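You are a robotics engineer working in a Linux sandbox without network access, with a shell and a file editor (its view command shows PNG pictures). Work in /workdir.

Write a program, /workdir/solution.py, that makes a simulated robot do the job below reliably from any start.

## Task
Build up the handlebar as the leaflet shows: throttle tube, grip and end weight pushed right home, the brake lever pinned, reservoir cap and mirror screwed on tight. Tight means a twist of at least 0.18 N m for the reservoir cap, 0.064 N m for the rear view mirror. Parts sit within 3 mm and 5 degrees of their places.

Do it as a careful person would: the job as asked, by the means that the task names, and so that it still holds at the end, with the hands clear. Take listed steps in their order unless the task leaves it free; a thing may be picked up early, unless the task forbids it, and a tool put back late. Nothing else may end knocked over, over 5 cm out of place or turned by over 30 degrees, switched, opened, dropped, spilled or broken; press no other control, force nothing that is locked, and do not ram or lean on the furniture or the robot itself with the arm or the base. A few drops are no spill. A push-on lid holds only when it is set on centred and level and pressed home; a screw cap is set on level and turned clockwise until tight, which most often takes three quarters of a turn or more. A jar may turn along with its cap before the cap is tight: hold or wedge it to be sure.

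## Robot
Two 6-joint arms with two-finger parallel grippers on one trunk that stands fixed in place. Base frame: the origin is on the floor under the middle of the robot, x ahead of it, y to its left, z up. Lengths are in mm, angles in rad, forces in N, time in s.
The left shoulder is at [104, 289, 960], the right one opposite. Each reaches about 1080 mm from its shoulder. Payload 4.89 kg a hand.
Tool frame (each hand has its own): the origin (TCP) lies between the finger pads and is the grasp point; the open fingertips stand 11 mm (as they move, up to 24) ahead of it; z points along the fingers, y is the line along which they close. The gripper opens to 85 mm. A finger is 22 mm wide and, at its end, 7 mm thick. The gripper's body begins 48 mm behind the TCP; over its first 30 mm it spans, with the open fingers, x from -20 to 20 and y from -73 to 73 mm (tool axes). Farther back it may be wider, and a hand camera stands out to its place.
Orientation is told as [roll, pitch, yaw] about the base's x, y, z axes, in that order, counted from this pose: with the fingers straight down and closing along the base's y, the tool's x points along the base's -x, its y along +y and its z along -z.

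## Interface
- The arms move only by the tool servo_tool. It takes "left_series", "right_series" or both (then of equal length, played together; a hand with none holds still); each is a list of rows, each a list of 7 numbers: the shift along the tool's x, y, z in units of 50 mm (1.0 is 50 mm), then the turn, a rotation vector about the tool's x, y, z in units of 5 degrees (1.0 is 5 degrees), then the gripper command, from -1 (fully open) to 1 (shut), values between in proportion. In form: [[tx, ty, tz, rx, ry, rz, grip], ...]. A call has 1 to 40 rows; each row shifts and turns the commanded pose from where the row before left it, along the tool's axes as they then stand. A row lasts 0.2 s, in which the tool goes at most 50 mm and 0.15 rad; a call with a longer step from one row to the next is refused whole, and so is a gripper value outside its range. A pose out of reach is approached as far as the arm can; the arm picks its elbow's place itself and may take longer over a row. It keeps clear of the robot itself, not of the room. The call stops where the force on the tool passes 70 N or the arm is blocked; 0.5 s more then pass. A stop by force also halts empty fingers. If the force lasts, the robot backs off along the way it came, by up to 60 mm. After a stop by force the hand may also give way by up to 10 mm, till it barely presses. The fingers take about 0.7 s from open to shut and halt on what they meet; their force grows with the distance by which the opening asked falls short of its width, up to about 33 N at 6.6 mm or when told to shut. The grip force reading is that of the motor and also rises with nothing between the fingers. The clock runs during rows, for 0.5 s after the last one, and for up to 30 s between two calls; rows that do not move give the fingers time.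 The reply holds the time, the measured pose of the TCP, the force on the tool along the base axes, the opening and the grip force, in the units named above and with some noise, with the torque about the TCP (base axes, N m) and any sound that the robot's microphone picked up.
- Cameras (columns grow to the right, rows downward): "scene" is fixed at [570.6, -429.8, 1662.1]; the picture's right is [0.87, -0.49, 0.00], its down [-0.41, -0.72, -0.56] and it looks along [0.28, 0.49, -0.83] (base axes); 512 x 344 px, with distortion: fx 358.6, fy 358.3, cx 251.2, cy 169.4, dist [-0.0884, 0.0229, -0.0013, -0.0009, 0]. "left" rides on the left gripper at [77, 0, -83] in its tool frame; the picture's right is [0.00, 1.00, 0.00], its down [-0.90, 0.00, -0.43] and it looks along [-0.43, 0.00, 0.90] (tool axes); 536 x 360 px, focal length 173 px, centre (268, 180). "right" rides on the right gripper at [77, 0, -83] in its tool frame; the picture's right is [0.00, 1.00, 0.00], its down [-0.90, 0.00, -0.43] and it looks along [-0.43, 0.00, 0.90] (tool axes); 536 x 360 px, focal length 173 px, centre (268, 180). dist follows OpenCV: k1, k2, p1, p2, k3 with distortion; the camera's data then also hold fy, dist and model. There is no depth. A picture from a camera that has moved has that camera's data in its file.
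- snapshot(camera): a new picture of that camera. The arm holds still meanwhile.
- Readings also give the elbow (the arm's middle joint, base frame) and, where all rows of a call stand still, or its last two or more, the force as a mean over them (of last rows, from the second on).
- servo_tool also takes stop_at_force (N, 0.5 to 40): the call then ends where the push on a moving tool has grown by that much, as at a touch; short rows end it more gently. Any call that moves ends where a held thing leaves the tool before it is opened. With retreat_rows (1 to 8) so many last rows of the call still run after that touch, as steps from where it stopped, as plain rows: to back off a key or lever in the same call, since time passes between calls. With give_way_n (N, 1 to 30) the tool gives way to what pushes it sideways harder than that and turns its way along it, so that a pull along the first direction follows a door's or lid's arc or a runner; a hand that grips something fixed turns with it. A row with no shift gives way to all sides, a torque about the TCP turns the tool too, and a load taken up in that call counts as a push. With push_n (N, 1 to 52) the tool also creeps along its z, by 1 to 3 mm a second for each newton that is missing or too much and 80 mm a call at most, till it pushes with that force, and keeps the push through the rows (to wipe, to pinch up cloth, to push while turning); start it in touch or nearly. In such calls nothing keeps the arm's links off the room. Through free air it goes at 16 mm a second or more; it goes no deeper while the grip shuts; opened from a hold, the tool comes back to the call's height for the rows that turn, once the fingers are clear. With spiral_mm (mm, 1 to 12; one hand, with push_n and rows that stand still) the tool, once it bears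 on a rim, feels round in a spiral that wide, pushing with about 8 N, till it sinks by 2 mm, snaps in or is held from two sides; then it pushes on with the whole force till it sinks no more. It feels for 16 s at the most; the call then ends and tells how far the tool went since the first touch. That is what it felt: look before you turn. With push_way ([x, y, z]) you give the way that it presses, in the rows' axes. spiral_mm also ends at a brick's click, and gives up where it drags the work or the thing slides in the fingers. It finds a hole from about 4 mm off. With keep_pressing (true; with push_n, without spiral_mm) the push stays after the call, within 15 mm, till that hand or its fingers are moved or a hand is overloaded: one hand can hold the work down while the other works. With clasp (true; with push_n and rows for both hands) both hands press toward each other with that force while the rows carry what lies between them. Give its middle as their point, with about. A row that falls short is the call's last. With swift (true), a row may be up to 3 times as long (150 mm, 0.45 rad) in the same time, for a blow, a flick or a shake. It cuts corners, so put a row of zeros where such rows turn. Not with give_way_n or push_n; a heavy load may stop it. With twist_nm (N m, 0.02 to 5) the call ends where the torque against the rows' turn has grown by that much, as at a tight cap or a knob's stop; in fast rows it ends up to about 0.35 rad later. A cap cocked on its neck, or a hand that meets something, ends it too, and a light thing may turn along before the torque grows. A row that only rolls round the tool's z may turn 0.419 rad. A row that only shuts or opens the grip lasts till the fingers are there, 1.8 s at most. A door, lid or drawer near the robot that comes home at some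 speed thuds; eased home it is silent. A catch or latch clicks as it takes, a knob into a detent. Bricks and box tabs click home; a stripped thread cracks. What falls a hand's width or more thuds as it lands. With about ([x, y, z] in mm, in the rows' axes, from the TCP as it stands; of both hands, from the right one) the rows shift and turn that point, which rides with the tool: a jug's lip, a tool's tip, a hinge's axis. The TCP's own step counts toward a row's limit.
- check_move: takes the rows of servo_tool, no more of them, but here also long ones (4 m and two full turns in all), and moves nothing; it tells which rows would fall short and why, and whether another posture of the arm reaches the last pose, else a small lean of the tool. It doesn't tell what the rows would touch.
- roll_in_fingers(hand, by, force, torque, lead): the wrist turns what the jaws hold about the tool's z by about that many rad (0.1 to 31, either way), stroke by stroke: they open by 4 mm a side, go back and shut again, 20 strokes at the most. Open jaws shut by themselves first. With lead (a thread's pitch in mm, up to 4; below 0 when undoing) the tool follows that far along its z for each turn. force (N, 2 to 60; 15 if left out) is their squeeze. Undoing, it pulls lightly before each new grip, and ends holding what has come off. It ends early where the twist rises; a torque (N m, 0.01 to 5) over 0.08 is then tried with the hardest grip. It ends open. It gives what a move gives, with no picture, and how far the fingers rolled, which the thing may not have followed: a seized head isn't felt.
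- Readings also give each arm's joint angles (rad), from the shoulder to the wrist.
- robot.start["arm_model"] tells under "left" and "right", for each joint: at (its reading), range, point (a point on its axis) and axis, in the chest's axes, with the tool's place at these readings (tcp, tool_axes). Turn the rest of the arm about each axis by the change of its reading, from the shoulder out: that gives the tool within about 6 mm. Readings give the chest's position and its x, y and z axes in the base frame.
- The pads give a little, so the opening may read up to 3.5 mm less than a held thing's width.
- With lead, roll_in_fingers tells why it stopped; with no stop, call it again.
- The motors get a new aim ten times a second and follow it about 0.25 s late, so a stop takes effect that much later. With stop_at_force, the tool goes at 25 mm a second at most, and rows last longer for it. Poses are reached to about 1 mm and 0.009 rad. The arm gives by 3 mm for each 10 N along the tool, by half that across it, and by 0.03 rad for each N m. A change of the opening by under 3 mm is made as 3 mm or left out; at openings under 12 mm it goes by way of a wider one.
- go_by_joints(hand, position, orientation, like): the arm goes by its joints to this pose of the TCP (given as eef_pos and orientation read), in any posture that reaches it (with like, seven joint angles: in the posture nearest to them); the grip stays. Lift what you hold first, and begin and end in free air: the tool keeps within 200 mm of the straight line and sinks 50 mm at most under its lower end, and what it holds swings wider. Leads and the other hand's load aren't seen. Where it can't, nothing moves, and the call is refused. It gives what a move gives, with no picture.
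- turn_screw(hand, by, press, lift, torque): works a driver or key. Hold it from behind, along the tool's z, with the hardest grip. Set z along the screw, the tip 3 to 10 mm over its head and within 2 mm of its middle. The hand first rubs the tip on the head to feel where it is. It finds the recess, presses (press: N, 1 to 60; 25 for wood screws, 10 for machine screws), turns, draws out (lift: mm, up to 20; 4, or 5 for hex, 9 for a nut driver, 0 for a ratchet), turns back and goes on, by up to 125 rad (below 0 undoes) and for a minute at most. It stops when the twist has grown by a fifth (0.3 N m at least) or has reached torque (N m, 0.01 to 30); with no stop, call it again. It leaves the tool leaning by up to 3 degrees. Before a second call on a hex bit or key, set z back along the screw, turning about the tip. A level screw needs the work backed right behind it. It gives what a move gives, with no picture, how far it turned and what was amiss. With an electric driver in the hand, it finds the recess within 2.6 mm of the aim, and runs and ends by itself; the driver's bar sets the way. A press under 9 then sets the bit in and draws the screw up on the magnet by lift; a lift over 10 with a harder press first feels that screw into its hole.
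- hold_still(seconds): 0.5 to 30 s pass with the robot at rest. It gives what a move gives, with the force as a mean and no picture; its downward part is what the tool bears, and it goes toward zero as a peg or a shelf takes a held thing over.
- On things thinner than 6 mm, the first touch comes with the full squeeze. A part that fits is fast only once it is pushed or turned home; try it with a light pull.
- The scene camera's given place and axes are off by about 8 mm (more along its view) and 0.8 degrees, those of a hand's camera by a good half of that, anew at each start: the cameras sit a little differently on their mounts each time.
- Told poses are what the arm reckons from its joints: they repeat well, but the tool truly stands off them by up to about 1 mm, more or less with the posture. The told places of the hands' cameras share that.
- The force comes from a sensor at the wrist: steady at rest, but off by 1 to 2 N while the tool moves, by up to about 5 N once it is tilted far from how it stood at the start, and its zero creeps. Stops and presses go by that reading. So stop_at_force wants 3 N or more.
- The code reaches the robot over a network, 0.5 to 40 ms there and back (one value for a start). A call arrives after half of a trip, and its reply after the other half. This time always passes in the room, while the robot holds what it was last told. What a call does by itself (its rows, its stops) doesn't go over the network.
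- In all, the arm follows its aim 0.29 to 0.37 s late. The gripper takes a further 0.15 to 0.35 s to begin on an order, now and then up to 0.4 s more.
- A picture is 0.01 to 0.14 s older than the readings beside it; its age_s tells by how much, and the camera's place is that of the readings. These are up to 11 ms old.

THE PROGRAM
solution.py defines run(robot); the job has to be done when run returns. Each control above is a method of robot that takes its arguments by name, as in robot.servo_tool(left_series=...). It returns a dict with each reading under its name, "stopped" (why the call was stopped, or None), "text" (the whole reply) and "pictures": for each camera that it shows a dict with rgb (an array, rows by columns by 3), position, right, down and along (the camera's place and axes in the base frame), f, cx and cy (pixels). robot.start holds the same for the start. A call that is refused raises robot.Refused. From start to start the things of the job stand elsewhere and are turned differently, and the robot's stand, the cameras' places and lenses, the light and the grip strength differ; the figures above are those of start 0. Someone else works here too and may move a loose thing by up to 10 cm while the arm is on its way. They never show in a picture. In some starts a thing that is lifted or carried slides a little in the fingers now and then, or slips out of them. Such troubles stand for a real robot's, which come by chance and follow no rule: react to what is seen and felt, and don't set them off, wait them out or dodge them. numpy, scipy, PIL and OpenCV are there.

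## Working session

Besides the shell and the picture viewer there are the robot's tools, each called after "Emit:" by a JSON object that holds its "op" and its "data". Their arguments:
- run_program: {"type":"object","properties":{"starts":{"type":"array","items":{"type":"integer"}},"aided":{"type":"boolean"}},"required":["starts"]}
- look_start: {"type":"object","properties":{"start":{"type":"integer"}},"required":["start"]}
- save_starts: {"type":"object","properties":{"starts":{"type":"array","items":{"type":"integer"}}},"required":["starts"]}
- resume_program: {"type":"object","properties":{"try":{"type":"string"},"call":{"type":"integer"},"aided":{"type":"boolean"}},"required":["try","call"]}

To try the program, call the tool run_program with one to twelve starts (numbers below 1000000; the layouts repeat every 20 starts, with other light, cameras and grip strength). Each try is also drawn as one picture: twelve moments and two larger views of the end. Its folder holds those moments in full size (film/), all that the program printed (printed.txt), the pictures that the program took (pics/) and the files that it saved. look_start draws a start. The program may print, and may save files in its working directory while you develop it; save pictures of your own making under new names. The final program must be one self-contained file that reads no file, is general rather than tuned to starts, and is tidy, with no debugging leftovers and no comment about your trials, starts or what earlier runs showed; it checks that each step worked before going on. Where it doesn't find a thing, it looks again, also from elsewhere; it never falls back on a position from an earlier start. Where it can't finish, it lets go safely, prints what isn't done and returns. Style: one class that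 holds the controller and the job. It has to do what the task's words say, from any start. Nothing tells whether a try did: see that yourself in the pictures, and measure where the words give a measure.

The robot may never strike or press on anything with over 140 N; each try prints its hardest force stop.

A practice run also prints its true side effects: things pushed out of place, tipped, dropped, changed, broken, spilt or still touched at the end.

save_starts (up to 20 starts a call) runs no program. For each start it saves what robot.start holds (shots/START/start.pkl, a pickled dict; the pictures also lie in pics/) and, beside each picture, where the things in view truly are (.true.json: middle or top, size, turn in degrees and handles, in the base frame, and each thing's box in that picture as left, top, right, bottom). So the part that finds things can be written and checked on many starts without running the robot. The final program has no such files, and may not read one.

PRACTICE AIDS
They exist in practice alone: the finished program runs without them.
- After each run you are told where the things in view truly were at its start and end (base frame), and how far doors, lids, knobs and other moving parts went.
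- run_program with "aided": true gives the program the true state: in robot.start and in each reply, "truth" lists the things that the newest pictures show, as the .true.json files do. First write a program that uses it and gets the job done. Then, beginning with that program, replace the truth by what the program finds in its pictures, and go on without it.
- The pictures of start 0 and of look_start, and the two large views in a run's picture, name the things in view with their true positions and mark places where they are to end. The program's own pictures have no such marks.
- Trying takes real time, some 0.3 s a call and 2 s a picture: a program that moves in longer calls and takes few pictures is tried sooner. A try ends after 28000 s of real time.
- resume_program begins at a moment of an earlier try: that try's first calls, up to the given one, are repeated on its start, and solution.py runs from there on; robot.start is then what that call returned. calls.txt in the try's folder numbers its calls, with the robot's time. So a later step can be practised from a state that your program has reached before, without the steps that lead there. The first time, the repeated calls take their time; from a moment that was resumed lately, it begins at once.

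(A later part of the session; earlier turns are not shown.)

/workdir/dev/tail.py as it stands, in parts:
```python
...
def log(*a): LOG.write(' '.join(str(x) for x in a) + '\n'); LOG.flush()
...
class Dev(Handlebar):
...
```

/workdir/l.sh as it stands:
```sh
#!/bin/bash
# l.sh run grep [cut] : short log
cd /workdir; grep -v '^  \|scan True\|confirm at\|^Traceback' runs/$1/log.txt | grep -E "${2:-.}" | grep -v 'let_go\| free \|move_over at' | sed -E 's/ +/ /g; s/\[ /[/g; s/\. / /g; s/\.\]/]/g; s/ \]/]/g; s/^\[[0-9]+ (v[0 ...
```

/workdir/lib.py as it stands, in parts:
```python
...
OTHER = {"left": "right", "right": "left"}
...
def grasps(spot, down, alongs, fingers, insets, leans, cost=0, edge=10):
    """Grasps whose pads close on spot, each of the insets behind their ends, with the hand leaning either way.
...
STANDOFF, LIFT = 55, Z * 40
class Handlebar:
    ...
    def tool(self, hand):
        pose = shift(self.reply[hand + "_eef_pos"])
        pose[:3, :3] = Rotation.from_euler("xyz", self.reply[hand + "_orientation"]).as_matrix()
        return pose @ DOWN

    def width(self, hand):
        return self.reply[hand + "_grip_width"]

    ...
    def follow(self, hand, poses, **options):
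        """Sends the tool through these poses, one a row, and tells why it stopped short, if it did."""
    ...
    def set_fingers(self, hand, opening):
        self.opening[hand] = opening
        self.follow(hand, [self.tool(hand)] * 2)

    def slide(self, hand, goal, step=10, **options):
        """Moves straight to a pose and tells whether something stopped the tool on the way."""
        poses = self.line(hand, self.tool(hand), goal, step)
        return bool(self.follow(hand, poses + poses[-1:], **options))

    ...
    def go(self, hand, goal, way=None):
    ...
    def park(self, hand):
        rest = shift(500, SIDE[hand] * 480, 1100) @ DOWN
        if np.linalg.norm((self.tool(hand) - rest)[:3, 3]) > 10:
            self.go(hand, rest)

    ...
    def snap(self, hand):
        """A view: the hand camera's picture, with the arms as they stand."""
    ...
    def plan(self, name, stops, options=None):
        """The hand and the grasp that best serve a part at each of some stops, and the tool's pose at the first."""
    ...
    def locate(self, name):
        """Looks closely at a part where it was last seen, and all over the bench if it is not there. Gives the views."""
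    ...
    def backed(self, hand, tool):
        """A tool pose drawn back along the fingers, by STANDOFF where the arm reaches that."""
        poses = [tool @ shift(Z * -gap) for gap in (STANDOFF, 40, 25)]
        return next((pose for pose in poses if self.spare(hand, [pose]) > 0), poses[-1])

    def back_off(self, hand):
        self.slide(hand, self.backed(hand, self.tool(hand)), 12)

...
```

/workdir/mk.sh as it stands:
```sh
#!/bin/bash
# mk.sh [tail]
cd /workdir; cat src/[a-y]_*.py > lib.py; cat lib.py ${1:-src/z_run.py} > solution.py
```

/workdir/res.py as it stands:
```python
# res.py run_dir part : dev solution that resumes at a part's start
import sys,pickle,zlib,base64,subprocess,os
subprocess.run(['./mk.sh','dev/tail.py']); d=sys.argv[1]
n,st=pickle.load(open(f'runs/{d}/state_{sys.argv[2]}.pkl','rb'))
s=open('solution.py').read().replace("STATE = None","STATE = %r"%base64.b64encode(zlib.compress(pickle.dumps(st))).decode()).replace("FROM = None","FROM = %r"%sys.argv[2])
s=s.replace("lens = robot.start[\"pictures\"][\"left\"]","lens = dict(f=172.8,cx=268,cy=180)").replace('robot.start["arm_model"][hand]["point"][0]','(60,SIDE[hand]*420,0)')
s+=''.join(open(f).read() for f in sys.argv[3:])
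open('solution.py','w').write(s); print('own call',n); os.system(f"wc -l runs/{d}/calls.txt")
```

```bash
cd /workdir && cat src/e_vision.py src/b_shapes.py; cat dev/tail.py
```

```text
    # ---- Pictures

    def snap(self, hand):
        """A view: the hand camera's picture, with the arms as they stand."""
        rgb = self.robot.snapshot(camera=hand)["pictures"][hand]["rgb"].astype(np.float32)
        tools = {side: self.tool(side) for side in HANDS}
        arms = [(tools[hand], hand_shape(round(self.width(hand)))[:-3])]
        arms += self.arm(OTHER[hand], tools[OTHER[hand]], self.width(OTHER[hand]))
        return SimpleNamespace(rgb=rgb, camera=hand, tools=tools, arms=arms, pose=tools[hand], middle=np.zeros(3),
                               hand=None, maps=None)

    def eye(self, view):
        return view.pose @ self.mounts[view.camera].pose

    def project(self, view, points):
        """The pixels of points, their depths, and which of them lie in the picture."""
        local = carry(inverse(self.eye(view)), points)
        depth = np.maximum(local[..., 2], 1)
        centre = np.array([self.lens["cx"], self.lens["cy"]]) - 0.5
        pixels = local[..., :2] / depth[..., None] * self.lens["f"] + centre
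        return pixels, depth, (depth > 15) & (np.abs(pixels - centre) < centre - 4).all(-1)

    def scenery(self, view, ignore=()):
        return view.arms + [(self.where(thing, view), SHAPES[name]) for name, thing in self.things.items()
                            if name not in ignore]

    def colours(self, view):
        """A view's colour maps, for which the board in it tells the exposure and the colour cast."""
        if view.maps is None:
            spots = carry(self.things["board"].pose, np.mgrid[-150:151:12, -348:349:12, :1].reshape(3, -1).T)
            pixels, _, shown = self.project(view, spots)
            shown &= ~hidden(self.eye(view)[:3, 3], spots, self.scenery(view))
            if shown.sum() > 30:
                self.wood[view.camera] = np.median(sample(view.rgb, pixels[shown]), 0)
            view.maps = colour_maps(view.rgb, self.wood[view.camera])
        return view.maps

    # ---- Fitting shapes to pictures

    def outline(self, thing, view):
        """The visible points of a thing's outline, their outward normals and their colours."""
        pose, eye = self.where(thing, view), self.eye(view)[:3, 3]
        shape = squashed_grip(self.width(thing.hand)) if thing.name == "grip" and thing.hand else SHAPES[thing.name]
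        pieces = [piece for piece in shape if piece.colour]
        rims = [silhouette(piece, carry(inverse(pose), eye), 0.012) for piece in pieces]
        points = carry(pose, np.vstack([rim[0] for rim in rims]))
        normals = np.vstack([rim[1] for rim in rims]) @ pose[:3, :3].T
        colours = np.repeat([piece.colour for piece in pieces], [len(rim[0]) for rim in rims])
        _, depth, shown = self.project(view, points)
        beside = points + normals * depth[:, None] * 0.008
        scenery = self.scenery(view, [thing.name]) + [(pose, shape)]
        shown[shown] = ~hidden(eye, beside[shown], scenery, colours[shown])
        return points[shown], normals[shown], colours[shown]

    def edges(self, view, points, normals, colours, span):
        """Seeks the edges across outline points, up to span pixels off.

        Gives their offsets in pixels, how plain they are from 0 to 1, and the pixels that a millimetre makes.
        """
        pixels, depth, _ = self.project(view, points)
        across = (normals @ self.eye(view)[:3, :3])[:, :2]
        scale = self.lens["f"] / depth / np.linalg.norm(across, axis=1)
        across /= np.linalg.norm(across, axis=1)[:, None]
        offsets = np.arange(-span - 3, span + 3.1, 0.5)
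        lines = pixels[:, None] + across[:, None] * offsets[:, None]
        beside = across[:, None, ::-1] * (0.8, -0.8)
        profile = np.mean([sample(view.rgb, lines + beside * side) for side in (-1, 0, 1)], 0)
        match = np.zeros(lines.shape[:2])
        for colour in set(colours):
            match[colours == colour] = sample(self.colours(view)[colour], lines[colours == colour])
        match = gaussian_filter1d(match, 1.5, 1)
        steep = np.linalg.norm(gaussian_filter1d(np.log(profile + 20), 1.5, 1, order=1), axis=2)
        peak = (steep[:, 6:-6] >= steep[:, 5:-7]) & (steep[:, 6:-6] >= steep[:, 7:-5])
        plain = peak * np.minimum(steep[:, 6:-6] / 0.05, 1) * (0.1 + 0.9 * match[:, 2:-10]) * (1 - 0.7 * match[:, 10:-2])
        best = (plain * steep[:, 6:-6] ** 0.25 * np.exp(-0.5 * (offsets[6:-6] / span) ** 2)).argmax(1)
        rows = np.arange(len(points))
        window = profile[rows[:, None], best[:, None] + np.arange(2, 11)]
        rise = np.maximum(np.diff(np.einsum("nsc,nc->ns", window, window[:, -1] - window[:, 0])), 0) ** 2
        fine = rise @ np.arange(-1.75, 2, 0.5) / (rise.sum(1) + 1e-9)
        return offsets[best + 6] + fine, plain[rows, best], scale

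    def fit(self, views, loose, spans=(6, 4, 2, 2)):
        """Moves things, camera mounts and views till the outlines lie on the pictures' edges.

        loose lists them, each with how far it is likely to be off: three shifts and three turns, along the axes
        of its hand if it rides on one. Each thing gets a score for each view, from 0 to 1, and the count of its
        outline's points in that view.
        """
        slot = {id(item): slice(6 * index, 6 * index + 6) for index, (item, _) in enumerate(loose)}
        stiffness = 1 / np.concatenate([slack for _, slack in loose]) ** 2
        moved = np.zeros(len(stiffness))
        things = [item for item, _ in loose if hasattr(item, "name")]
        for span in spans:
            slopes, offsets, weights = [np.zeros((0, len(moved)))], [[]], [[]]
            for thing in things:
                thing.scores, thing.counts = np.zeros((2, len(views)))
            for (index, view), thing in product(enumerate(views), things):
                points, normals, colours = self.outline(thing, view)
                if not len(points):
                    continue
                offset, plain, scale = self.edges(view, points, normals, colours, span)
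                thing.scores[index], thing.counts[index] = np.mean(plain * np.exp(-offset ** 2 / 2)), len(points)
                slope = np.zeros((len(points), len(moved)))
                for item, sign in ((thing, 1), (self.mounts[view.camera], -1), (view, -1)):
                    if id(item) in slot:
                        axes = view.tools[item.hand][:3, :3] if item.hand else np.eye(3)
                        levers = np.cross(points - carry(self.where(item, view), item.middle), normals)
                        slope[:, slot[id(item)]] = np.hstack([normals @ axes, np.radians(levers @ axes)]) * sign
                slopes.append(slope * scale[:, None])
                offsets.append(offset)
                weights.append(plain)
            slopes, offsets, weights = np.vstack(slopes), np.concatenate(offsets), np.concatenate(weights)
            step = np.zeros(len(moved))
            for tolerance in np.geomspace(span, span / 4, 5):
                weighted = slopes.T * weights / (1 + ((offsets - slopes @ step) / tolerance) ** 2)
                step = np.linalg.solve(weighted @ slopes + np.diag(stiffness), weighted @ offsets - stiffness * moved)
            moved += step
            for item, _ in loose:
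                change = step[slot[id(item)]]
                item.pose = shift(change[:3]) @ twist(change[3:], carry(item.pose, item.middle)) @ item.pose

    @staticmethod
    def score(thing):
        return (thing.scores @ thing.counts) / (thing.counts.sum() + 10)

    def viewpoint(self, hand, points, toward, gap=170, side=None):
        """Takes a view of points from gap mm off, as near to the direction toward as reach, room and sight allow."""
        target, obstacles = points.mean(0), self.obstacles(hand)
        blinds = [(pose, shape) for pose, shape in obstacles if gap_to(pose, shape, target) > 0]
        side = self.tool(hand)[:3, 0] if side is None else side
        ways = [unit(toward), Z, *(way for lean in np.radians((20, 35, 50, 65, 75))
                                   for way in ring(Z * np.cos(lean), Z, np.sin(lean), 12))]
        rolls = {roll: twist(Z * roll) @ twist(Y * 8) @ shift(-CAMERA[:3, 3]) for roll in range(-180, 180, 30)}
        choices = []
        for way in ways:
            cost = angle(way, toward) + 150 * hidden(target + way * gap, points, blinds).mean()
            for far in (1, 1.4, 1.9):
                eye = frame(target + way * gap * far, -way, side + 1e-3)
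                choices += [(cost + 60 * far + abs(roll) / 4, eye @ tool) for roll, tool in rolls.items()]
        tools = (tool for _, tool in sorted(choices, key=lambda choice: choice[0]) if tool[2, 2] < -0.15
                 and self.spare(hand, [tool]) > 10 and self.clearance(hand, [tool], self.width(hand), obstacles) >= 25)
        for tool in islice(tools, 6):
            way = self.route(hand, tool)
            if way:
                self.go(hand, tool, way)
                return self.snap(hand)
        raise RuntimeError(f"the {hand} hand finds no place to look from")

    # ---- Finding things

    def sight_map(self, view, scenery, colour=None):
        """For every second pixel of a view, how far it sees."""
        rows, columns = np.mgrid[:view.rgb.shape[0]:2, :view.rgb.shape[1]:2] + 0.5
        ways = np.stack([columns - self.lens["cx"], rows - self.lens["cy"], np.full(rows.shape, self.lens["f"])], -1)
        eye = self.eye(view)
        ways = (ways / np.linalg.norm(ways, axis=-1, keepdims=True)).reshape(-1, 3) @ eye[:3, :3].T
        return cv2.erode(sight(eye[:3, 3], ways, scenery, colour).reshape(rows.shape).astype(np.float32), None)

    def gather(self, points, layers):
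        """The sum of what some views' maps show at points, and the number of the views that see them."""
        total, count = np.zeros((2, *points.shape[:-1]))
        for view, image, sights in layers:
            pixels, _, shown = self.project(view, points)
            shown &= sample(sights, pixels / 2) > np.linalg.norm(points - self.eye(view)[:3, 3], axis=-1) - 10
            total += shown * sample(image, pixels)
            count += shown
        return total, count

    def find_board(self, views):
        """The pose where an oblong of the board's size stands out most in red against what lies round it."""
        layers = [(view, np.log((view.rgb[..., 0] + 20) / (view.rgb[..., 1] + 20)), self.sight_map(view, view.arms))
                  for view in views]
        grid = np.mgrid[-700:701:10, -900:901:10, :1].transpose(1, 2, 3, 0)[:, :, 0]
        found = []
        for height, yaw in product(range(660, 870, 15), range(-45, 46, 5)):
            plane = shift(750, 0, height) @ twist(Z * yaw)
            inner, outer = (cv2.boxFilter(np.dstack(self.gather(carry(plane, grid), layers)), -1, size, normalize=False)
                            for size in ((71, 33), (79, 41)))
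            rim = outer - inner
            level = outer[..., 0] / (outer[..., 1] + 1)
            contrast = (inner[..., 0] - level * inner[..., 1]) / np.sqrt(inner[..., 1] + rim[..., 1] + 500)
            found.append((contrast.max(), plane @ shift(grid.reshape(-1, 3)[contrast.argmax()])))
        return max(found, key=lambda entry_: entry_[0])[1]

    def search(self, name, views, centre, extent, spacing):
        """Guesses at how a thing rests within extent of centre, by the colours in some views."""
        board = self.things["board"].pose
        anchor, marks = landmarks(name)
        rests = [shift(Z * (level - lowest(name, turn))) @ turn for turn, level, _, _ in RESTS[name]]
        x, y, _ = carry(inverse(board), centre)
        low = np.array([max(x - extent[0], BENCH_EDGE), y - extent[1], BENCH + 1])
        high = np.array([x + extent[0], y + extent[1], max(carry(rest, cloud(name))[:, 2].max() for rest in rests) + 10])
        grid = np.stack(np.meshgrid(*map(np.arange, low, high, [spacing] * 3), indexing="ij"), -1)
        volumes = {}
        for colour in marks:
            layers = [(view, self.colours(view)[colour], self.sight_map(view, self.scenery(view, [name]), colour))
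                      for view in views]
            total, seen = self.gather(carry(board, grid), layers)
            volumes[colour] = (total + 0.1) / (seen + 0.5)

        def evidence(points, colour):
            cells = np.moveaxis(((points - low) / spacing + 0.5).astype(int), -1, 0)
            return volumes[colour].flat[np.ravel_multi_index(cells, grid.shape[:3], mode="clip")]

        guesses = []
        for rest, (_, _, yaws, slack) in zip(rests, RESTS[name]):
            spots = grid[:, :, 0].reshape(-1, 3) * (1, 1, 0) + Z * carry(rest, anchor)[2]
            spots = spots[np.argsort(-evidence(spots, SHAPES[name][0].colour))[:800]]
            poses = [twist(Z * yaw) @ shift(-carry(rest, anchor)) @ rest for yaw in np.arange(yaws) * 360 / yaws]
            chances = np.array([sum(evidence(spots[:, None] + carry(pose, rows[:, :3]), colour) @ rows[:, 3]
                                    for colour, rows in marks.items()) for pose in poses])
            for _ in range(3):
                yaw, spot = np.unravel_index(chances.argmax(), chances.shape)
                guesses.append((chances.max(), placed(name, board @ shift(spots[spot]) @ poses[yaw], slack)))
                alike = np.cos((np.arange(yaws) - yaw) * 2 * np.pi / yaws) > 0.7
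                chances[np.ix_(alike, np.linalg.norm(spots - spots[spot], axis=1) < 20)] = 0
        best = max(chance for chance, _ in guesses)
        return [thing for chance, thing in guesses if chance > max(0.6 * best, 0.1)]

    def borne(self, thing):
        """Whether a thing would lie on something, neither hanging in the air nor sunk into the board or the bench."""
        points = carry(thing.pose, cloud(thing.name))
        gaps = {name: gap_to(self.where(other), SHAPES[name], points) for name, other in self.things.items()
                if name != thing.name}
        return min(gaps.values()) < 2.5 and min(gaps["board"], gaps["bench"]) > -2.5

    def settle(self, guesses, views, span, least=FOUND):
        """Takes the guess at a thing's pose that best fits some views, and tells whether any is good enough.

        A guess is favoured where something bears the thing, and more where that settles its tilt.
        """
        def merit(thing):
            return self.score(thing) + 0.06 * (thing.slack[3] <= 1) + 0.12 * (thing.hand is None and self.borne(thing))

        for spans, keep in (((span, 3), 4), ((2, 2), 1)):
            for thing in guesses:
                self.fit(views, [(thing, thing.slack)], spans)
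            guesses = sorted(guesses, key=merit, reverse=True)[:keep]
        if guesses and self.score(guesses[0]) >= least:
            self.things[guesses[0].name] = guesses[0]
            return True
        return False

# The robot. A hand's solids are given in its tool frame.
HANDS = ("left", "right")
OTHER = {"left": "right", "right": "left"}
SIDE = {"left": 1, "right": -1}
DOWN = frame((0, 0, 0), -Z, -X)
UPPER_ARM, FOREARM, ARM_OFFSET, KNUCKLE, WRIST, ARM_RADIUS = 425, 392, 134, 100, 242, 60
CAMERA = frame((77, 0, -83), (-0.4308, 0, 0.9024), Y)


def fingertip(opening):
    """How far the fingertips stand ahead of the TCP."""
    return np.sqrt(57.15 ** 2 - (opening / 2 - 5.2) ** 2) - 33.15


@lru_cache(maxsize=None)
def hand_shape(opening):
    gap, tip = opening / 2, fingertip(opening)
    crank = np.radians(39.2 - 46 * opening / 85)
    elbow = (30.6 + 31.7 * np.cos(crank), -84 + 31.7 * np.sin(crank))

    def link(side, half, radius, *joints):
        return rounded([np.array([0, side * y, z]) for y, z in joints], radius, X, (-half, half), "black")

    pieces = []
    for side in (-1, 1):
        pieces += [block((-11, 11), (side * gap, side * (gap + 7.5)), (tip - 38, tip), "black"),
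                   block((-7, 7), (side * (gap + 4), side * (gap + 11)), (tip - 42, tip - 5), "black"),
                   link(side, 13.5, 6, (gap + 7.7, tip - 44.5), (gap + 25.7, tip - 51)),
                   link(side, 19.5, 6, (13.2, -78), (gap + 7.7, tip - 44.5)),
                   link(side, 13.5, 7, (gap + 25.7, tip - 51), elbow, (30.6, -84))]
    palm = solid([*product((-19, 19), (-20, 20), (-49,)), *product((-26, 26), (-42, 42), (-78, -104))], "black")
    return pieces + [palm, rod(Z * -102, Z * -200, 39, count=12), block((-58, -30), (-19, 19), (-118, -80)),
                     block((36, 96), (-15, 15), (-116, -81))]


@lru_cache(maxsize=None)
def hand_points(opening):
    return fill(hand_shape(opening), 7, depth=4)


# The jig has its origin on the board under the bar, which points to -y; the board has it in the middle of its top.
# A part has its origin at its leading end, and its z points back along the way that it goes on.
BAR = Z * 80
PIVOT = np.array([40, 50.3, 80])
RESERVOIR = np.array([43.8, 110.2, 0])
BOSS = np.array([0, 74, 0])
LEVER_LINE = [np.array([x, y, 0]) for x, y in ((6.5, -10), (12.4, -23.4), (21.6, -59.5), (20, -109.6), (26, -143.2))]
SHAPES = {
    "board": [block((-165, 165), (-360, 360), (-14, 0), "wood")],
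    "holders": [rod((125, -110, 0), (125, -110, 21), 7.3, "brown", 12), rod((125, 290, 0), (125, 290, 27.5), 13.5, "brown", 12),
                block((-128, -102), (-120, -106), (0, 7), "brown"), block((-128, -102), (-79, -73), (0, 17), "brown"),
                *(block((-116, -74), (y - 3, y + 3), (0, 23), "brown") for y in (187, 264)),
                *(block((-113, -77), (y - 3, y + 3), (0, 22), "brown") for y in (-298, -217)),
                *(block((82, 132), (y - 3, y + 3), (0, 11.5), "brown") for y in (-267, -177))],
    "bench": [block((-215, 700), (-1000, 1000), (-100, -14))],
    "leaflet": [solid([*product((-96, 96), (-210, 210), (0,)), (0, -210, 265), (0, 210, 265)], "white")],
    "jig": [rounded([np.array([x, y, 0]) for x in (-40, 70) for y in (-32, 162)], 8.2, Z, (0.7, 9.1), "blue"),
            block((-16.3, 16.3), (136.5, 165.5), (9, 96), "blue"),
            rod(BAR + Y * -117.8, BAR + Y * 167, 11, "steel"),
            rod(BAR + Y * 11, BAR + Y * 42.7, 21, "black"),
            block((-6.4, 6.4), (19.5, 33.7), (100, 106), "red"),
            block((-25, -19), (20.5, 33), (74.5, 84), "yellow"),
            rod(BAR + Y * 63, BAR + Y * 85, 16.5, "black"),
            rod(BOSS + Z * 90, BOSS + Z * 113, 9, "black"),
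            block((25.6, 53), (23.8, 62), (71, 75.3), "black"),
            block((25.8, 53), (37.2, 62.4), (84.6, 89.4), "black"),
            block((10, 44), (63, 83), (72, 88), "black"),
            rod((40, 62, 80), (40, 128, 80), 11.2, "black"),
            rod(RESERVOIR + Z * 88, RESERVOIR + Z * 116.2, 21.2, "white")],
    "tube": [turned("white", (5.5, 13), (125, 13)), turned("white", (0, 17), (5.5, 17))],
    "grip": [turned("black", (4, 17.5), (118.3, 17.5)), turned("black", (0, 21.3), (4, 21.3))],
    "weight": [turned("red", (34, 14.8), (56, 14.8), (60, 12)), turned("steel", (0.5, 7.2), (2.5, 8.5), (34, 8.5))],
    "lever": [*(rounded(ends, 5.65, Z, (-4.1, 4.1), "steel") for ends in zip(LEVER_LINE, LEVER_LINE[1:])),
              block((-11, 11), (-11, 11), (-4.1, 4.1), "steel"), capsule(LEVER_LINE[-1], LEVER_LINE[-1], 8.5, "steel")],
    "pin": [turned("yellow", (21, 6.1), (31.7, 6.1)), turned("yellow", (0, 2), (0.6, 2.6), (21, 2.6))],
    "diaphragm": [turned("black", (9, 19.7), (11.6, 19.7)), turned("black", (0, 15), (2, 17), (9, 17))],
    "plate": [turned("yellow", (8, 18.8), (11.2, 18.8)), turned("yellow", (0, 12), (8, 12))],
    "cap": [turned("black", (0.5, 23.5), (2.5, 25), (16.5, 25), (17.6, 24))],
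    "mirror": [rounded([np.array([0, y, z]) for y in (-19, 29) for z in (128.6, 137)], 23.8, X, (-7.8, 7.8), "black"),
               turned("black", (30, 4), (85, 4)), rod((0, 0, 85), (0, 4, 106), 4, "black"),
               turned("steel", (0, 4.5), (11, 4.5)), turned("steel", (11, 7), (30, 7))],
}

# Colours as logarithms against the board's wood: red over green, blue over green, and the range of green.
COLOURS = {"wood": (0, 0, -0.7, 0.3), "bench": (-0.38, 0.15, -0.9, 0.2), "blue": (-0.36, 0.5, -1.5, -0.05),
           "steel": (-0.15, 0.29, -0.6, 0.8), "black": (-0.11, 0.27, -3, -0.6), "white": (-0.12, 0.2, -0.3, 0.9),
           "red": (0.95, 0.12, -1.9, -0.2), "yellow": (0, -0.72, -0.9, 0.65), "brown": (0.2, -0.27, -2.4, -0.3)}


def colour_maps(rgb, wood):
    """How well each pixel fits each colour, from 0 to 1, given how the board's wood looks in this picture."""
    seen = np.log(rgb + np.float32(20))
    misfits = {}
    for name, (red, blue, darkest, brightest) in COLOURS.items():
        green = np.clip(np.arange(256), wood[1] * np.exp(darkest), wood[1] * np.exp(brightest))
        shades = np.minimum(green[:, None] * wood / wood[1] * np.exp([red, 0, blue]), 255)
        off = seen - np.log(shades + 20).astype(np.float32)[rgb[..., 1].astype(int)]
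        spread = np.hypot((0.06, 0.09), np.multiply((red, blue), 0.17)).astype(np.float32)
        misfits[name] = np.sum(((off[..., ::2] - off[..., 1:2]) / spread) ** 2, -1) + (off[..., 1] / 0.2) ** 2
    least = np.minimum(np.min(list(misfits.values()), 0), 12)
    return {name: 1 / (1 + np.maximum(misfit - least, 0) ** 2 / 9) for name, misfit in misfits.items()}

import pickle, time, base64, zlib, traceback
np.set_printoptions(precision=1, suppress=True, linewidth=200)
NAMES={'throttle tube':'tube','rubber grip':'grip','bar end weight':'weight','brake lever':'lever','pivot pin':'pin','rubber diaphragm':'diaphragm','diaphragm plate':'plate','reservoir cap':'cap','rear view mirror':'mirror','handlebar leaflet':'leaflet','handlebar':'jig'}
class Spy:
    def __init__(s, robot): s.r = robot; s.start = robot.start; s.Refused = robot.Refused; s.n = 0; s.truth = {}
    def __getattr__(s, k):
        def f(**a):
            o = getattr(s.r, k)(**a); s.n += 1; s.last = o
            if k == 'snapshot':
                for t in o.get('truth') or []:
                    if t['name'] in NAMES: s.truth[NAMES[t['name']]] = (s.n, t)
            else: s.moved = s.n
            return o
        return f
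LOG = open('log.txt', 'w')
def log(*a): LOG.write(' '.join(str(x) for x in a) + '\n'); LOG.flush()
def mid(name, pose):
    P = np.vstack([p.points for p in SHAPES[name]]); return carry(pose, (P.min(0) + P.max(0)) / 2)
class Dev(Handlebar):
    cur = None; nv = 0
    def state(s):
        return dict(things={k: dict(vars(t)) for k, t in s.things.items()}, mounts={k: m.pose for k, m in s.mounts.items()}, wood=s.wood, opening=dict(s.opening),
                    extra={k: v for k, v in vars(s).items() if k in ('tight', 'done', 'origin')}, grasp={k: g and tuple(g) for k, g in s.grasp.items()})
    def restore(s, d):
        s.things = {k: SimpleNamespace(**t) for k, t in d['things'].items()}; s.wood = d['wood']; s.opening = d['opening']; s.done = set(BEFORE()); vars(s).update(d.get('extra', {}))
        for k, p in d['mounts'].items(): s.mounts[k].pose = p
    def snap(s, hand):
        v = super().snap(hand); s.nv += 1
        pickle.dump(dict(rgb=v.rgb.astype(np.uint8), camera=hand, state=s.state(), cur=s.cur, reply={**{k: x for k, x in s.reply.items() if k not in ('pictures', 'text', 'arm_model')}, 'truth': s.robot.last.get('truth')}), open(f'v{s.nv:03d}.pkl', 'wb'))
        return v
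    def follow(s, hand, poses, **k):
        r = super().follow(hand, poses, **k); t = s.reply.get('text', '')
        if (r and 'by as much as was asked' not in r and 'grew by the amount' not in r) or 'reach' in t or 'sound' in t or 'short' in t or 'leant' in t: log(f'[{s.robot.n}] STOP', hand, r, '|', [l for l in t.split('\n') if 'leant' in l or 'reach' in l or 'sound' in l or 'short' in l])
        e = (s.tool(hand) - poses[-1])[:3, 3]
        if not r and np.linalg.norm(e) > 3 and 'stop_at_force' not in k: log(f'[{s.robot.n}] MISS', hand, e, len(poses), )
        return r
    def let_go(s, hand):
        if s.cur == 'mirror': log('   F', s.force(hand), np.array(s.reply[hand + '_moment']).round(2).tolist())
        super().let_go(hand)
    def note(s, tag):
        t = s.things.get(s.cur); o = f"[{s.robot.n} v{s.nv} {s.reply['time_s']:.0f}s] {s.cur} {tag}"
        if t is not None and 'jig' in s.things:
            off, askew = s.offset(s.cur)
            o += f" off {off} {askew:.1f}" if np.linalg.norm(off) < 170 and (t.hand or s.depth_left(s.cur) is not None) else f" at {mid(s.cur, s.where(t)) - s.things['board'].pose[:3, 3]} tilt {angle(s.where(t)[:3, 2], Z):.0f}"
            if hasattr(t, 'scores'): o += ' s' + ','.join(f'{x:.2f}/{c:.0f}'[1:] for x, c in zip(t.scores, t.counts))
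            if t.hand: o += f" {t.hand[0]} w{s.width(t.hand)} F{s.force(t.hand)}"
            n, tr = s.robot.truth.get(s.cur, (-1, None))
            if n > s.robot.moved: o += f" ERR {mid(s.cur, s.where(t)) - tr['centre']} tilt {tr['tilt']}"
        log(o)
    def build(s, name):
        if name == TO: raise RuntimeError('dev stop')
        s.cur = name; pickle.dump((s.robot.moved, s.state()), open(f'state_{name}.pkl', 'wb')); t = time.process_time()
        try: return super().build(name)
        finally: log(f'== {name} cpu {time.process_time() - t:.0f}')
    def lay_pin_ready(s):
        if FROM in list(PARTS)[3:]: return
        s.cur = 'pin'; pickle.dump((s.robot.moved, s.state()), open('state_lay.pkl', 'wb')); super().lay_pin_ready()
def wrap(k):
    f = getattr(Dev, k)
    def g(s, *a, **kw):
        try: r = f(s, *a, **kw)
        except RuntimeError as e: s.note(f'{k} FAILED {e}'); raise
        s.note(k + (f' {r}' if isinstance(r, (bool, np.bool_)) else '')); return r
    setattr(Dev, k, g)
for k in 'locate confirm take check_hold line_up push feed move_over let_go scan ease_grip seat_lever start_grip press screw_cap screw_mirror free nudge straighten'.split():
    if hasattr(Handlebar, k): wrap(k)
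STATE = None
FROM = None
TO = None
def BEFORE(): return list(PARTS)[:list(PARTS).index(FROM.replace('lay', 'lever'))]
def run(robot):
    h = Dev(Spy(robot)); h.robot.moved = 0
    try:
        if STATE is None: h.run()
        else:
            h.restore(pickle.loads(zlib.decompress(base64.b64decode(STATE)))); h.survey = lambda: None
            build = h.build; skip = BEFORE()
            h.build = lambda name: skip.remove(name) if name in skip else build(name)
            h.run()
    except Exception: log(traceback.format_exc()); print('CRASH', traceback.format_exc()[-300:])
```

```bash
cd /workdir && ls runs | tail -30 | tr '\n' ' '; cat t26.py; timeout 100 python3 t26.py 049; timeout 100 python3 t26.py 043
```

```text
035_start9 036_start9 037_start9 038_start9 039_start9 040_start9 041_start9 042_start12 042_start17 042_start2 042_start3 043_start12 044_start12 045_start12 046_start12 046_start3 047_start0 047_start16 047_start17 047_start18 047_start7 048_start0 048_start16 048_start18 048_start3 048_start7 049_start0 049_start18 049_start3 049_start7 exec(open('t19.py').read())
for run in sorted(glob.glob(f'runs/{sys.argv[1]}*')):
    run=run[5:]; out=[]; L=open(f'runs/{run}/log.txt').read().split('\n')
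    for l in L:
        if ' grip check_hold off' in l:
            i=int(l.split()[1][1:]); h,v=load(run,i); a=V(h,run,i-1); t=h.things['grip']; h.grasp[t.hand]=PARTS['grip'].grasps[0]
            try: h.check_hold(t,[a,v])
            except RuntimeError: continue
            t=h.things['grip']; off,ask=h.offset('grip'); ax=t.pose[:3,2]; p=t.pose[:3,3]-ax*t.pose[0,3]/ax[0]
            out.append(f"d{off[2]:.0f} ({off[0]:.1f},{off[1]:.1f}) {ask:.0f}° in{fingertip(h.width(t.hand))-p[2]:.0f} w{h.width(t.hand)}")
    print(run,t.hand[0],f'{angle(h.tool(t.hand)[:3,2],-Z):.0f}',' | '.join(out[:6]))
049_start0 r 70 d135 (0.3,1.0) 1° in21 w28.8 | d118 (-0.9,-3.1) 12° in5 w33.2 | d115 (-0.6,-1.3) 5° in-1 w33.2 | d115 (-6.5,-4.7) 35° in25 w50.0 | d132 (-0.1,-1.3) 1° in25 w34.0 | d116 (0.1,0.3) 0° in25 w34.0
049_start18 r 71 d133 (0.5,-1.1) 0° in26 w28.8 | d119 (-1.4,-2.4) 12° in11 w33.2 | d116 (0.4,2.3) 0° in10 w32.8 | d113 (1.2,2.5) 2° in10 w32.8 | d101 (1.0,1.7) 4° in10 w33.2
049_start3 l 71 d133 (0.3,0.2) 1° in21 w28.7 | d118 (-1.4,-3.0) 9° in8 w33.2 | d114 (0.0,-0.7) 4° in3 w32.8 | d110 (-0.7,-0.7) 1° in2 w32.8 | d98 (-0.6,-0.5) 1° in2 w33.2
049_start7 r 71 d134 (-0.1,-0.3) 1° in26 w29.2 | d118 (-1.2,-2.5) 14° in9 w32.8 | d114 (-0.1,-0.2) 2° in6 w33.1 | d103 (0.2,0.6) 1° in6 w33.1
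043_start12 l 72 d133 (0.5,-0.7) 1° in19 w28.9 | d120 (-0.6,-0.8) 1° in19 w28.9 | d120 (-0.3,-2.8) 5° in12 w33.3 | d102 (-0.6,0.0) 4° in9 w33.3 | d135 (-0.6,1.3) 0° in8 w32.8 | d118 (-0.9,-0.7) 1° in9 w32.5
```

```bash
cd /workdir && cat t19.py off.py t17.py; for r in $(ls runs | grep ^049); do ./l.sh $r grip 150 | head -14; echo; done
```

```text
exec(open('off.py').read())
def load(run,i,n=9):
    h=Handlebar(Fake(n)); d=pickle.load(open(f'runs/{run}/v{i:03d}.pkl','rb')); st=d['state']
    h.things={k:SimpleNamespace(**t) for k,t in st['things'].items()}; h.wood=st['wood']; h.opening=st['opening']; vars(h).update(st.get('extra',{})); h.grasp={k:g and Grasp(*g) for k,g in st.get('grasp',h.grasp).items()}
    for k,p in st['mounts'].items(): h.mounts[k].pose=p
    return h,mkview(h,f'runs/{run}/v{i:03d}.pkl')
def V(h,run,i): return mkview(h,f'runs/{run}/v{i:03d}.pkl')
def why(h,name,stop,grasps=None,top=1):
  part=PARTS[name]
  for hand in HANDS:
    for gi,g in enumerate(grasps or part.grasps):
        st=h.stations(name,hand,g,*stop); best=None
        for cost,(tool,backed,away) in st[:12]:
            legs=[([tool,*h.line(hand,tool,backed,12)],g.opening),([tool,*h.line(hand,tool,away,25)],g.width)]
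            gaps={k:round(min(h.clearance(hand,p,o,[(h.where(t),SHAPES[k])]) for p,o in legs),1) for k,t in h.things.items() if k!=name}
            if best is None or min(gaps.values())>best[0]: best=(min(gaps.values()),cost,tool,gaps)
        if best: print(hand[0],gi,len(st),round(best[1]),best[2][:3,2].round(1),{k:float(v) for k,v in best[3].items() if v<4})
import os; os.environ['OMP_NUM_THREADS']='1'; os.environ['OPENBLAS_NUM_THREADS']='1'
import glob,pickle,time,json,sys
open('lib.py','w').write(''.join(open(f).read() for f in sorted(glob.glob('src/[a-y]_*.py'))))
exec(compile(open('lib.py').read(),'lib.py','exec'))
np.set_printoptions(precision=2,suppress=True,linewidth=170)
Y0={2:-130,7:-130,11:-130,18:-130,19:-130,1:-80,16:-80,0:70,17:170}
class Fake:
    """kinematics only"""
    class Refused(Exception): pass
    def __init__(s,n):
        s.start=pickle.load(open(f'shots/{n%20}/start.pkl','rb')); s.r={k:v for k,v in s.start.items() if k!='pictures'}; s.calls=0; s.rows=0
    def servo_tool(s,**k):
        for h in HANDS:
            rows=k.get(h+'_series')
            if not rows: continue
            T=shift(s.r[h+'_eef_pos']); T[:3,:3]=Rotation.from_euler('xyz',s.r[h+'_orientation']).as_matrix(); T=T@DOWN
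            for r in rows:
                assert np.linalg.norm(r[:3])<=1.0001 and np.linalg.norm(r[3:6])*5<=(24 if np.linalg.norm(r[3:5])<1e-6 else 8.59),r
                T=T@shift(np.array(r[:3])*50)@twist(np.array(r[3:6])*5); s.r[h+'_grip_width']=(1-r[6])/2*85; s.rows+=1
            s.r[h+'_eef_pos']=T[:3,3]; s.r[h+'_orientation']=Rotation.from_matrix((T@inverse(DOWN))[:3,:3]).as_euler('xyz')
        s.calls+=1; return dict(s.r)
    def snapshot(s,camera): return {'pictures':{camera:{'rgb':s.rgb}}}
def mkview(h,path):
    d=pickle.load(open(path,'rb')); h.reply.update(d['reply']); h.robot.rgb=d['rgb']; v=Handlebar.snap(h,d['camera']); v.d=d; return v
def thing(name,pose,hand=None): return SimpleNamespace(name=name,pose=pose,middle=cloud(name).mean(0),hand=hand)
def tile(ims, cols, out='v/a.png'):
    H = max(i.shape[0] for i in ims); W = max(i.shape[1] for i in ims)
    ims = [np.pad(i, ((0, H - i.shape[0]), (0, W - i.shape[1]), (0, 0))) for i in ims]
    while len(ims) % cols: ims.append(np.zeros_like(ims[0]))
    cv2.imwrite(out, np.vstack([np.hstack(ims[i:i + cols]) for i in range(0, len(ims), cols)]))
def draw(h,v,things,sc=2,at=None,size=(160,120),gain=.7,span=2):
    im=cv2.resize(np.clip(255*(v.rgb[:,:,::-1]/255)**gain,0,255).astype(np.uint8),None,fx=sc,fy=sc,interpolation=cv2.INTER_CUBIC)
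    for t in things:
        P,N,C=h.outline(t,v)
        if not len(P): continue
        o,pl,_=h.edges(v,P,N,C,span); u=h.project(v,P)[0]
        for a,b,c in zip(u,o,pl):
            x,y=((a+.5)*sc-.5).round().astype(int); col=(255,0,255) if c<.25 else (0,255,0) if abs(b)<.6 else (0,0,255) if b>0 else (255,160,0)
            im[y:y+1+(sc>3),x:x+1+(sc>3)]=col
    if at is not None:
        u=h.project(v,np.array(at,float))[0]; w,hh=size; x=int(np.clip(u[0]-w/2,0,536-w)); y=int(np.clip(u[1]-hh/2,0,360-hh)); im=im[y*sc:(y+hh)*sc,x*sc:(x+w)*sc]
    return im
NAMES={'throttle tube':'tube','rubber grip':'grip','bar end weight':'weight','brake lever':'lever','pivot pin':'pin','rubber diaphragm':'diaphragm','diaphragm plate':'plate','reservoir cap':'cap','rear view mirror':'mirror','handlebar leaflet':'leaflet','handlebar':'jig','handlebar board':'board'}
def truths(views):
    T={}
    for v in views:
        for t in v.d['reply'].get('truth') or []:
            if t['name'] in NAMES: T[NAMES[t['name']]]=t
    return T
def centre(t,pose=None):
    P=np.vstack([p.points for p in SHAPES[t.name]]); return carry(t.pose if pose is None else pose,(P.min(0)+P.max(0))/2)
def residuals(h,t,v,R,span=2):
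    P,N,C=h.outline(t,v)
    if not len(P): return
    o,pl,sc=h.edges(v,P,N,C,span); W=h.where(t,v); L=carry(inverse(W),P); n=N@W[:3,:3]
    k=np.array([abs(distance(p,L))+(C!=p.colour)*9 for p in SHAPES[t.name]]).argmin(0)
    for i in set(k): 
        m=(k==i)&(pl>.3); R.setdefault((t.name,i),[]).append(np.c_[o,sc,n,L][m])
def regress(R,round_=ROUND):
    for key in sorted(R):
        D=np.vstack(R[key]); o,sc,n=D[:,0],D[:,1],D[:,2:5]
        if len(o)<20: continue
        if key[0] in round_: A=np.c_[np.hypot(n[:,0],n[:,1]),np.maximum(-n[:,2],0)*-1,np.maximum(n[:,2],0)]; lab='r,z0,z1'
        else: A=np.stack([np.minimum(n,0),np.maximum(n,0)],-1).reshape(-1,6); lab='x0,x1,y0,y1,z0,z1'
        A=A*sc[:,None]; x=np.zeros(A.shape[1])
        for _ in range(8):
            w=1/(1+((o-A@x)/.4)**2); x=np.linalg.solve(A.T*w@A+np.eye(len(x))*3,A.T*w@o)
        p=SHAPES[key[0]][key[1]]; print(key,len(o),np.c_[p.points.min(0),p.points.max(0)].ravel().round(1).tolist(),lab,x.round(1),'mad',np.median(abs(o)).round(2),np.median(abs(o-A@x)).round(2))
exec(open('off.py').read())
def world(n):
    T={}
    for c in ['scene','left','right']:
        for t in json.load(open(f'shots/{n}/pics/000_{c}.true.json'))['things']:
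            if t['name'] in NAMES: T[NAMES[t['name']]]=t
    h=Handlebar(Fake(n)); B=shift(804,Y0.get(n,-30),754)
    for name in ("board", "bench", "holders", "jig"): h.things[name]=placed(name,B)
    for name,p in PARTS.items():
        if p.holder is not None: h.things[name]=placed(name,B@p.holder)
        elif name in T:
            t=T[name]; c=np.array(t['centre']); rel=c-B[:3,3]
            if name=='pin': R=twist(Z*t['yaw'])@twist(Y*90) if t['tilt'] else np.eye(4)
            else: R=twist((-Y if rel[0]<-160 else -X)*t['tilt'])
            th=placed(name,R); th.pose=shift(c-centre(th))@R; h.things[name]=th
            if t['tilt'] in (0,90): th.pose[2,3]+=(754 if c[2]>757 or (name=='pin' and t['tilt'] and c[2]>755) else 740)-lowest(name,th.pose)
    t=T.get('leaflet'); h.things['leaflet']=placed('leaflet',shift(t['centre'][:2],740)@twist(Z*(t['yaw']+90)) if t else B@shift(338,48,-14))
    return h,B
if __name__=='__main__':
  for n in map(int,sys.argv[1:]):
    h,B=world(n); out=[]
    for name in PARTS:
        if name not in h.things: continue
        t0=time.time(); th=h.things[name]; p=h.plan(name,[(th.pose,LIFT),h.home_stop(name)]); tag=''
        if not p:
            tag='RELAY '
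            for pose in islice(h.resting_places(name),10):
                p=h.plan(name,[(th.pose,LIFT),(pose,LIFT)],PARTS[name].grasps+MAKESHIFT.get(name,[]))
                if p: break
        out.append(f"{name[:4]} {tag}"+(f"{p.hand[0]}{angle(p.tool[:3,2],-Z):.0f}w{p.grasp.width}" if p else 'NONE')+(f" {time.time()-t0:.0f}s" if time.time()-t0>2 else ''))
        th.pose=h.home(name)
    print(n,' | '.join(out),flush=True)
v27 grip locate at [-95.3 231.3 32.5] tilt 90 s.71/141,.79/142,.73/121 ERR [0.1 1.1 -0.2] tilt 90
v30 grip take at [-95.2 231.4 32.8] tilt 90 s.71/139,.78/143,.72/120,.73/155,.70/177,.64/172 l w28.3 F[-0.6 -0.1 1.5]
v31 grip hold at [-95.4 231.2 69.8] tilt 90 s.78/122 l w28.8 F[-0.1 0.1 -0.6] ERR [-1.1 1 -1] tilt 90
v33 grip hold off [0.5 0.2 134] 0.6 s.59/117,.69/94 l w28.8 F[0.5 0.9 -0.7] ERR [-0.5 1.4 -1.7] tilt 90
v33 grip line_up off [-0.4 0.8 133.8] 0.1 s.59/117,.69/94 l w28.8 F[0.7 1.1 -0.5]
v35 grip hold off [-0.9 -3.1 118.1] 12.3 s.45/119,.72/87 l w33.2 F[0.5 0 -1.4] ERR [-0.6 0.7 -1.1] tilt 94
v35 grip straighten off [0.4 -0.1 117.9] 0.3 s.45/119,.72/87 l w32.8 F[1 0.8 -1.8]
v35 grip push False off [0.5 -0 112.7] 0.3 s.45/119,.72/87 l w33.2 F[0.4 1 -2.1]
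v37 grip hold off [-0.6 -1.3 114.8] 4.6 s.48/117,.76/127 l w33.2 F[0.4 1 -2.1] ERR [0 0.1 -1.4] tilt 91
v37 grip straighten off [-0 0.3 114.5] 0.1 s.48/117,.76/127 l w32.8 F[1.1 1.3 -1.4]
v37 grip push False off [-0.2 0.1 110.5] 0.1 s.48/117,.76/127 l w32.8 F[0.6 0.8 -1.4]
v39 grip hold FAILED the grip is not in the left hand off [-2.1 -2.4 111.6] 3.9 s.09/111,.24/146 l w32.8 F[0.6 0.8 -1.4] ERR [-19 -7 37.8] tilt 119
v39 grip start_grip FAILED the grip is not in the left hand off [-2.1 -2.4 111.6] 3.9 s.09/111,.24/146 l w32.8 F[0.6 0.8 -1.4] ERR [-19 -7 37.8] tilt 
v45 grip locate at [22.6 -160.2 44.2] tilt 119 s.67/106,.81/123,.67/147 ERR [-0 -0.3 -0.5] tilt 119

v27 grip locate at [-95 230.6 32.1] tilt 90 s.68/148,.76/146,.74/123 ERR [-0 0.2 -0.4] tilt 90
v30 grip take at [-94.9 230.3 32.6] tilt 90 s.64/148,.74/147,.71/122,.65/163,.60/177,.57/154 r w28.4 F[-0.9 -0.2 0.9]
v31 grip hold at [-94.6 229.9 69.4] tilt 90 s.73/115 r w28.8 F[0.2 -0.2 -0.8] ERR [-0.7 -0.5 -1.1] tilt 90
v33 grip hold off [0.5 -1.1 133.1] 0.3 s.53/115,.48/47 r w28.8 F[0 -0.8 0.5] ERR [-1 0.1 -1.3] tilt 90
v33 grip line_up off [-0.2 -0.6 134.4] 0.4 s.53/115,.48/47 r w28.8 F[-0.2 -0.8 0.5]
v35 grip hold off [-1.4 -2.4 118.7] 11.6 s.55/119,.59/51 r w33.2 F[-0.3 -1.5 0.6] ERR [-0.6 -0.7 -0.4] tilt 94
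v35 grip straighten off [-0.2 0.5 119.1] 0.2 s.55/119,.59/51 r w32.8 F[0 -1.4 0.5]
v35 grip push False off [-0.2 0.4 114.3] 0.2 s.55/119,.59/51 r w32.8 F[0.1 -1.6 0.2]
v37 grip hold off [0.4 2.3 116] 0.2 s.62/121,.52/56 r w32.8 F[0.1 -1.6 0.2] ERR [-0.5 -0.5 -0.6] tilt 90
v37 grip straighten off [0.2 0.4 116.5] 0.3 s.62/121,.52/56 r w32.8 F[-0.6 -1.2 0.2]
v37 grip push False off [0.1 0.2 112.2] 0.3 s.62/121,.52/56 r w32.8 F[-0.2 -1.4 0.3]
v39 grip hold off [1.2 2.5 112.7] 2.5 s.63/119,.52/56 r w32.8 F[-0.2 -1.4 0.3] ERR [-0.6 -0.7 -0.1] tilt 91
v39 grip straighten off [0.2 0.1 112.3] 0.3 s.63/119,.52/56 r w32.8 F[-0.2 -1.1 0.2]
v39 grip push False off [-0.4 -0.3 100.2] 0.3 s.63/119,.52/56 r w33.2 F[-0.4 -1.9 0.3]

v27 grip locate at [-94.3 230.4 33] tilt 90 s.56/144,.66/144,.59/122 ERR [-0.4 -0.1 0.1] tilt 90
v30 grip take at [-94.5 230.7 33.3] tilt 90 s.55/144,.63/143,.60/125,.56/159,.53/183,.50/184 l w28.7 F[-0.4 -0.2 1]
v31 grip hold at [-94.9 230.6 69.9] tilt 90 s.59/130 l w28.7 F[-0.5 0.1 -0.6] ERR [-0.9 0.1 -1.1] tilt 90
v33 grip hold off [0 0.7 132.6] 0.9 s.38/130,.70/110 l w28.7 F[-1.6 -0.2 -0.1] ERR [-1.3 0 -0.6] tilt 89
v33 grip line_up off [0.2 -0.6 133.9] 0.2 s.38/130,.70/110 l w28.7 F[-2.1 0.2 -0.2]
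v35 grip hold off [-1.4 -3 117.9] 9.2 s.29/122,.70/120 l w33.2 F[-1.7 -0.2 0] ERR [-0.6 0.5 -0.4] tilt 93
v35 grip straighten off [0.5 -0.1 117.2] 0.2 s.29/122,.70/120 l w32.8 F[-1.5 -0.7 -0.2]
v35 grip push False off [0.6 0.5 113.2] 0.3 s.29/122,.70/120 l w32.8 F[-1.7 -0.5 -0.1]
v37 grip hold off [0 -0.7 114.3] 3.8 s.28/121,.71/144 l w32.8 F[-1.7 -0.5 -0.1] ERR [-1 1 0.2] tilt 91
v37 grip straighten off [-0.3 -0.3 114.5] 0.5 s.28/121,.71/144 l w32.8 F[-1.2 -0.6 0.3]
v37 grip push False off [-0.5 -1.3 110] 0.5 s.28/121,.71/144 l w32.8 F[-1.7 -0.8 0.1]
v39 grip hold off [-0.7 -0.7 110] 0.8 s.30/121,.77/152 l w32.8 F[-1.7 -0.8 0.1] ERR [-0.8 1.3 -0.7] tilt 90
v39 grip straighten off [0.3 0.7 109.4] 0.2 s.30/121,.77/152 l w33.2 F[-1.5 -1.4 -0.7]
v39 grip push False off [0.5 0.7 97.9] 0.2 s.30/121,.77/152 l w33.2 F[-1.5 -1.5 -0.5]

v27 grip locate at [-95.1 230.8 32.3] tilt 90 s.70/141,.78/145,.76/119 ERR [0 0.5 -0.3] tilt 90
v30 grip take at [-95.3 230.9 32.7] tilt 90 s.68/143,.77/143,.78/120,.69/154,.57/155,.55/148 r w29.2 F[0.2 -0.3 -0.1]
v31 grip hold at [-95.9 231 70] tilt 90 s.73/95 r w29.2 F[-0.3 0.4 -1.1] ERR [0.2 0.7 0.4] tilt 90
v33 grip hold off [-0.2 -0.4 134.5] 0.6 s.61/98,.53/47 r w29.2 F[-1.2 -0.1 -1.8] ERR [-0.1 0.3 0.5] tilt 90
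v33 grip line_up off [-0.4 -0 134.4] 0.2 s.61/98,.53/47 r w29.2 F[-0.6 -0.6 -1.7]
v35 grip hold off [-1.2 -2.5 117.9] 14.1 s.58/108,.56/48 r w32.8 F[-0.5 -0.6 -1.9] ERR [-0.5 -0.1 -0] tilt 94
v35 grip straighten off [0.9 0.1 116.8] 0.2 s.58/108,.56/48 r w32.8 F[-0.5 -1 -1.6]
v35 grip push False off [0.2 0.6 112.9] 0.3 s.58/108,.56/48 r w33.1 F[-1.2 -1.3 -1.5]
v37 grip hold off [-0.1 -0.2 114.3] 1.6 s.54/108,.57/56 r w33.1 F[-1.2 -1.3 -1.5] ERR [0.3 0.1 -0.9] tilt 90
v37 grip straighten off [0.7 -0.3 113.9] 0.3 s.54/108,.57/56 r w33.1 F[-0.4 -0.8 -2.2]
v37 grip push False off [0.5 0.1 102.1] 0.3 s.54/108,.57/56 r w33.1 F[-0.6 -0.7 -1.9]
v39 grip hold off [0.2 0.6 102.6] 0.6 s.58/110,.62/63 r w33.1 F[-0.6 -0.7 -1.9] ERR [-0.3 0.2 -0.5] tilt 90
v39 grip straighten off [-0.4 0.2 102.4] 0.1 s.58/110,.62/63 r w33.1 F[-0.8 -0.5 -1.4]
v39 grip start_grip True off [-0.2 0 103] 0.3 s.58/110,.62/63 r w34.3 F[-1.1 -0.8 -1.4]
```

```bash
cd /workdir && ls dev; cat > /tmp/x.py <<'EOF'

def build(s, name):
    s.cur='grip'; views=s.locate('grip')
    for z in (6, 112):
        opts=grasps(Z*z,-X,(-Z,Z),(56,56,40),(10,),(0,))
        t=s.things['grip']; p=s.plan('grip',[(t.pose,LIFT)],opts)
        if not p: log('no plan',z); continue
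        h=p.hand; s.park(OTHER[h]); s.set_fingers(h,56); s.go(h,s.backed(h,p.tool)); s.slide(h,p.tool,stop_at_force=6)
        for o in (42,38,34,30,26):
            s.set_fingers(h,o); s.follow(h,[s.tool(h)]*3); log(z,o,s.width(h),s.reply[h+'_finger_force'])
        s.snap(h); s.set_fingers(h,56); s.back_off(h)
    raise RuntimeError('end')
Dev.build=build
EOF
python3 res.py 049_start0 grip /tmp/x.py; grep -l -i "flange" dev/* t*.py 2>/dev/null
```

```text
base.py
e1.py
e10.py
e11.py
e12.py
e13.py
e14.py
e15.py
e16.py
e17.py
e18.py
e19.py
e2.py
e20.py
e21.py
e22.py
e23.py
e24.py
e25.py
e3.py
e4.py
e5.py
e6.py
e7.py
e8.py
e9.py
kin.py
mot.py
tail.py
tail1.py
vis0.py
x1.py
x2.py
162 runs/049_start0/calls.txt
own call 66
```

```bash
cd /workdir && sed -n '62,90p' runs/049_start0/calls.txt | cut -c1-100; cat runs/049_start0/log.txt | grep -n "grip" | head -8 | cut -c1-100
```

```text
62 137.6 s servo_tool
63 137.6 s snapshot
64 141.5 s servo_tool
65 141.6 s snapshot
66 146.1 s servo_tool
67 146.2 s snapshot
68 149.8 s servo_tool
69 149.9 s snapshot
70 152.8 s servo_tool
71 152.8 s snapshot
72 155.6 s servo_tool
73 155.6 s snapshot
74 159.2 s servo_tool
75 162.9 s servo_tool
76 163.0 s snapshot
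77 165.7 s servo_tool
78 165.7 s snapshot
79 167.2 s servo_tool
80 167.2 s snapshot
81 168.8 s servo_tool
82 171.4 s servo_tool
83 171.5 s snapshot
84 180.7 s servo_tool
85 181.5 s servo_tool
86 182.6 s servo_tool
87 182.6 s snapshot
88 187.5 s servo_tool
89 187.5 s snapshot
90 188.9 s servo_tool
25:[73 v27 156s] grip locate at [-95.3 231.3  32.5] tilt 90 s.71/141,.79/142,.73/121 ERR [ 0.1  1.1 
26:[76 v28 163s] grip confirm at [-95.3 231.2  32.6] tilt 90 s.71/142,.79/142,.72/122,.72/157 ERR [ 
27:[78 v29 166s] grip confirm at [-95.3 231.3  32.7] tilt 90 s.70/141,.79/142,.71/122,.72/158,.69/17
28:[80 v30 167s] grip confirm at [-95.4 231.4  32.8] tilt 90 s.71/139,.78/143,.72/120,.73/155,.70/17
29:[81 v30 169s] grip take at [-95.2 231.4  32.8] tilt 90 s.71/139,.78/143,.72/120,.73/155,.70/177,.
30:[83 v31 171s] grip check_hold at [-95.4 231.2  69.8] tilt 90 s.78/122 l w28.8 F[-0.1  0.1 -0.6] E
31:[89 v33 188s] grip check_hold off [  0.5   0.2 134. ] 0.6 s.59/117,.69/94 l w28.8 F[ 0.5  0.9 -0.
32:[90 v33 189s] grip line_up off [ -0.4   0.8 133.8] 0.1 s.59/117,.69/94 l w28.8 F[ 0.7  1.1 -0.5]
```

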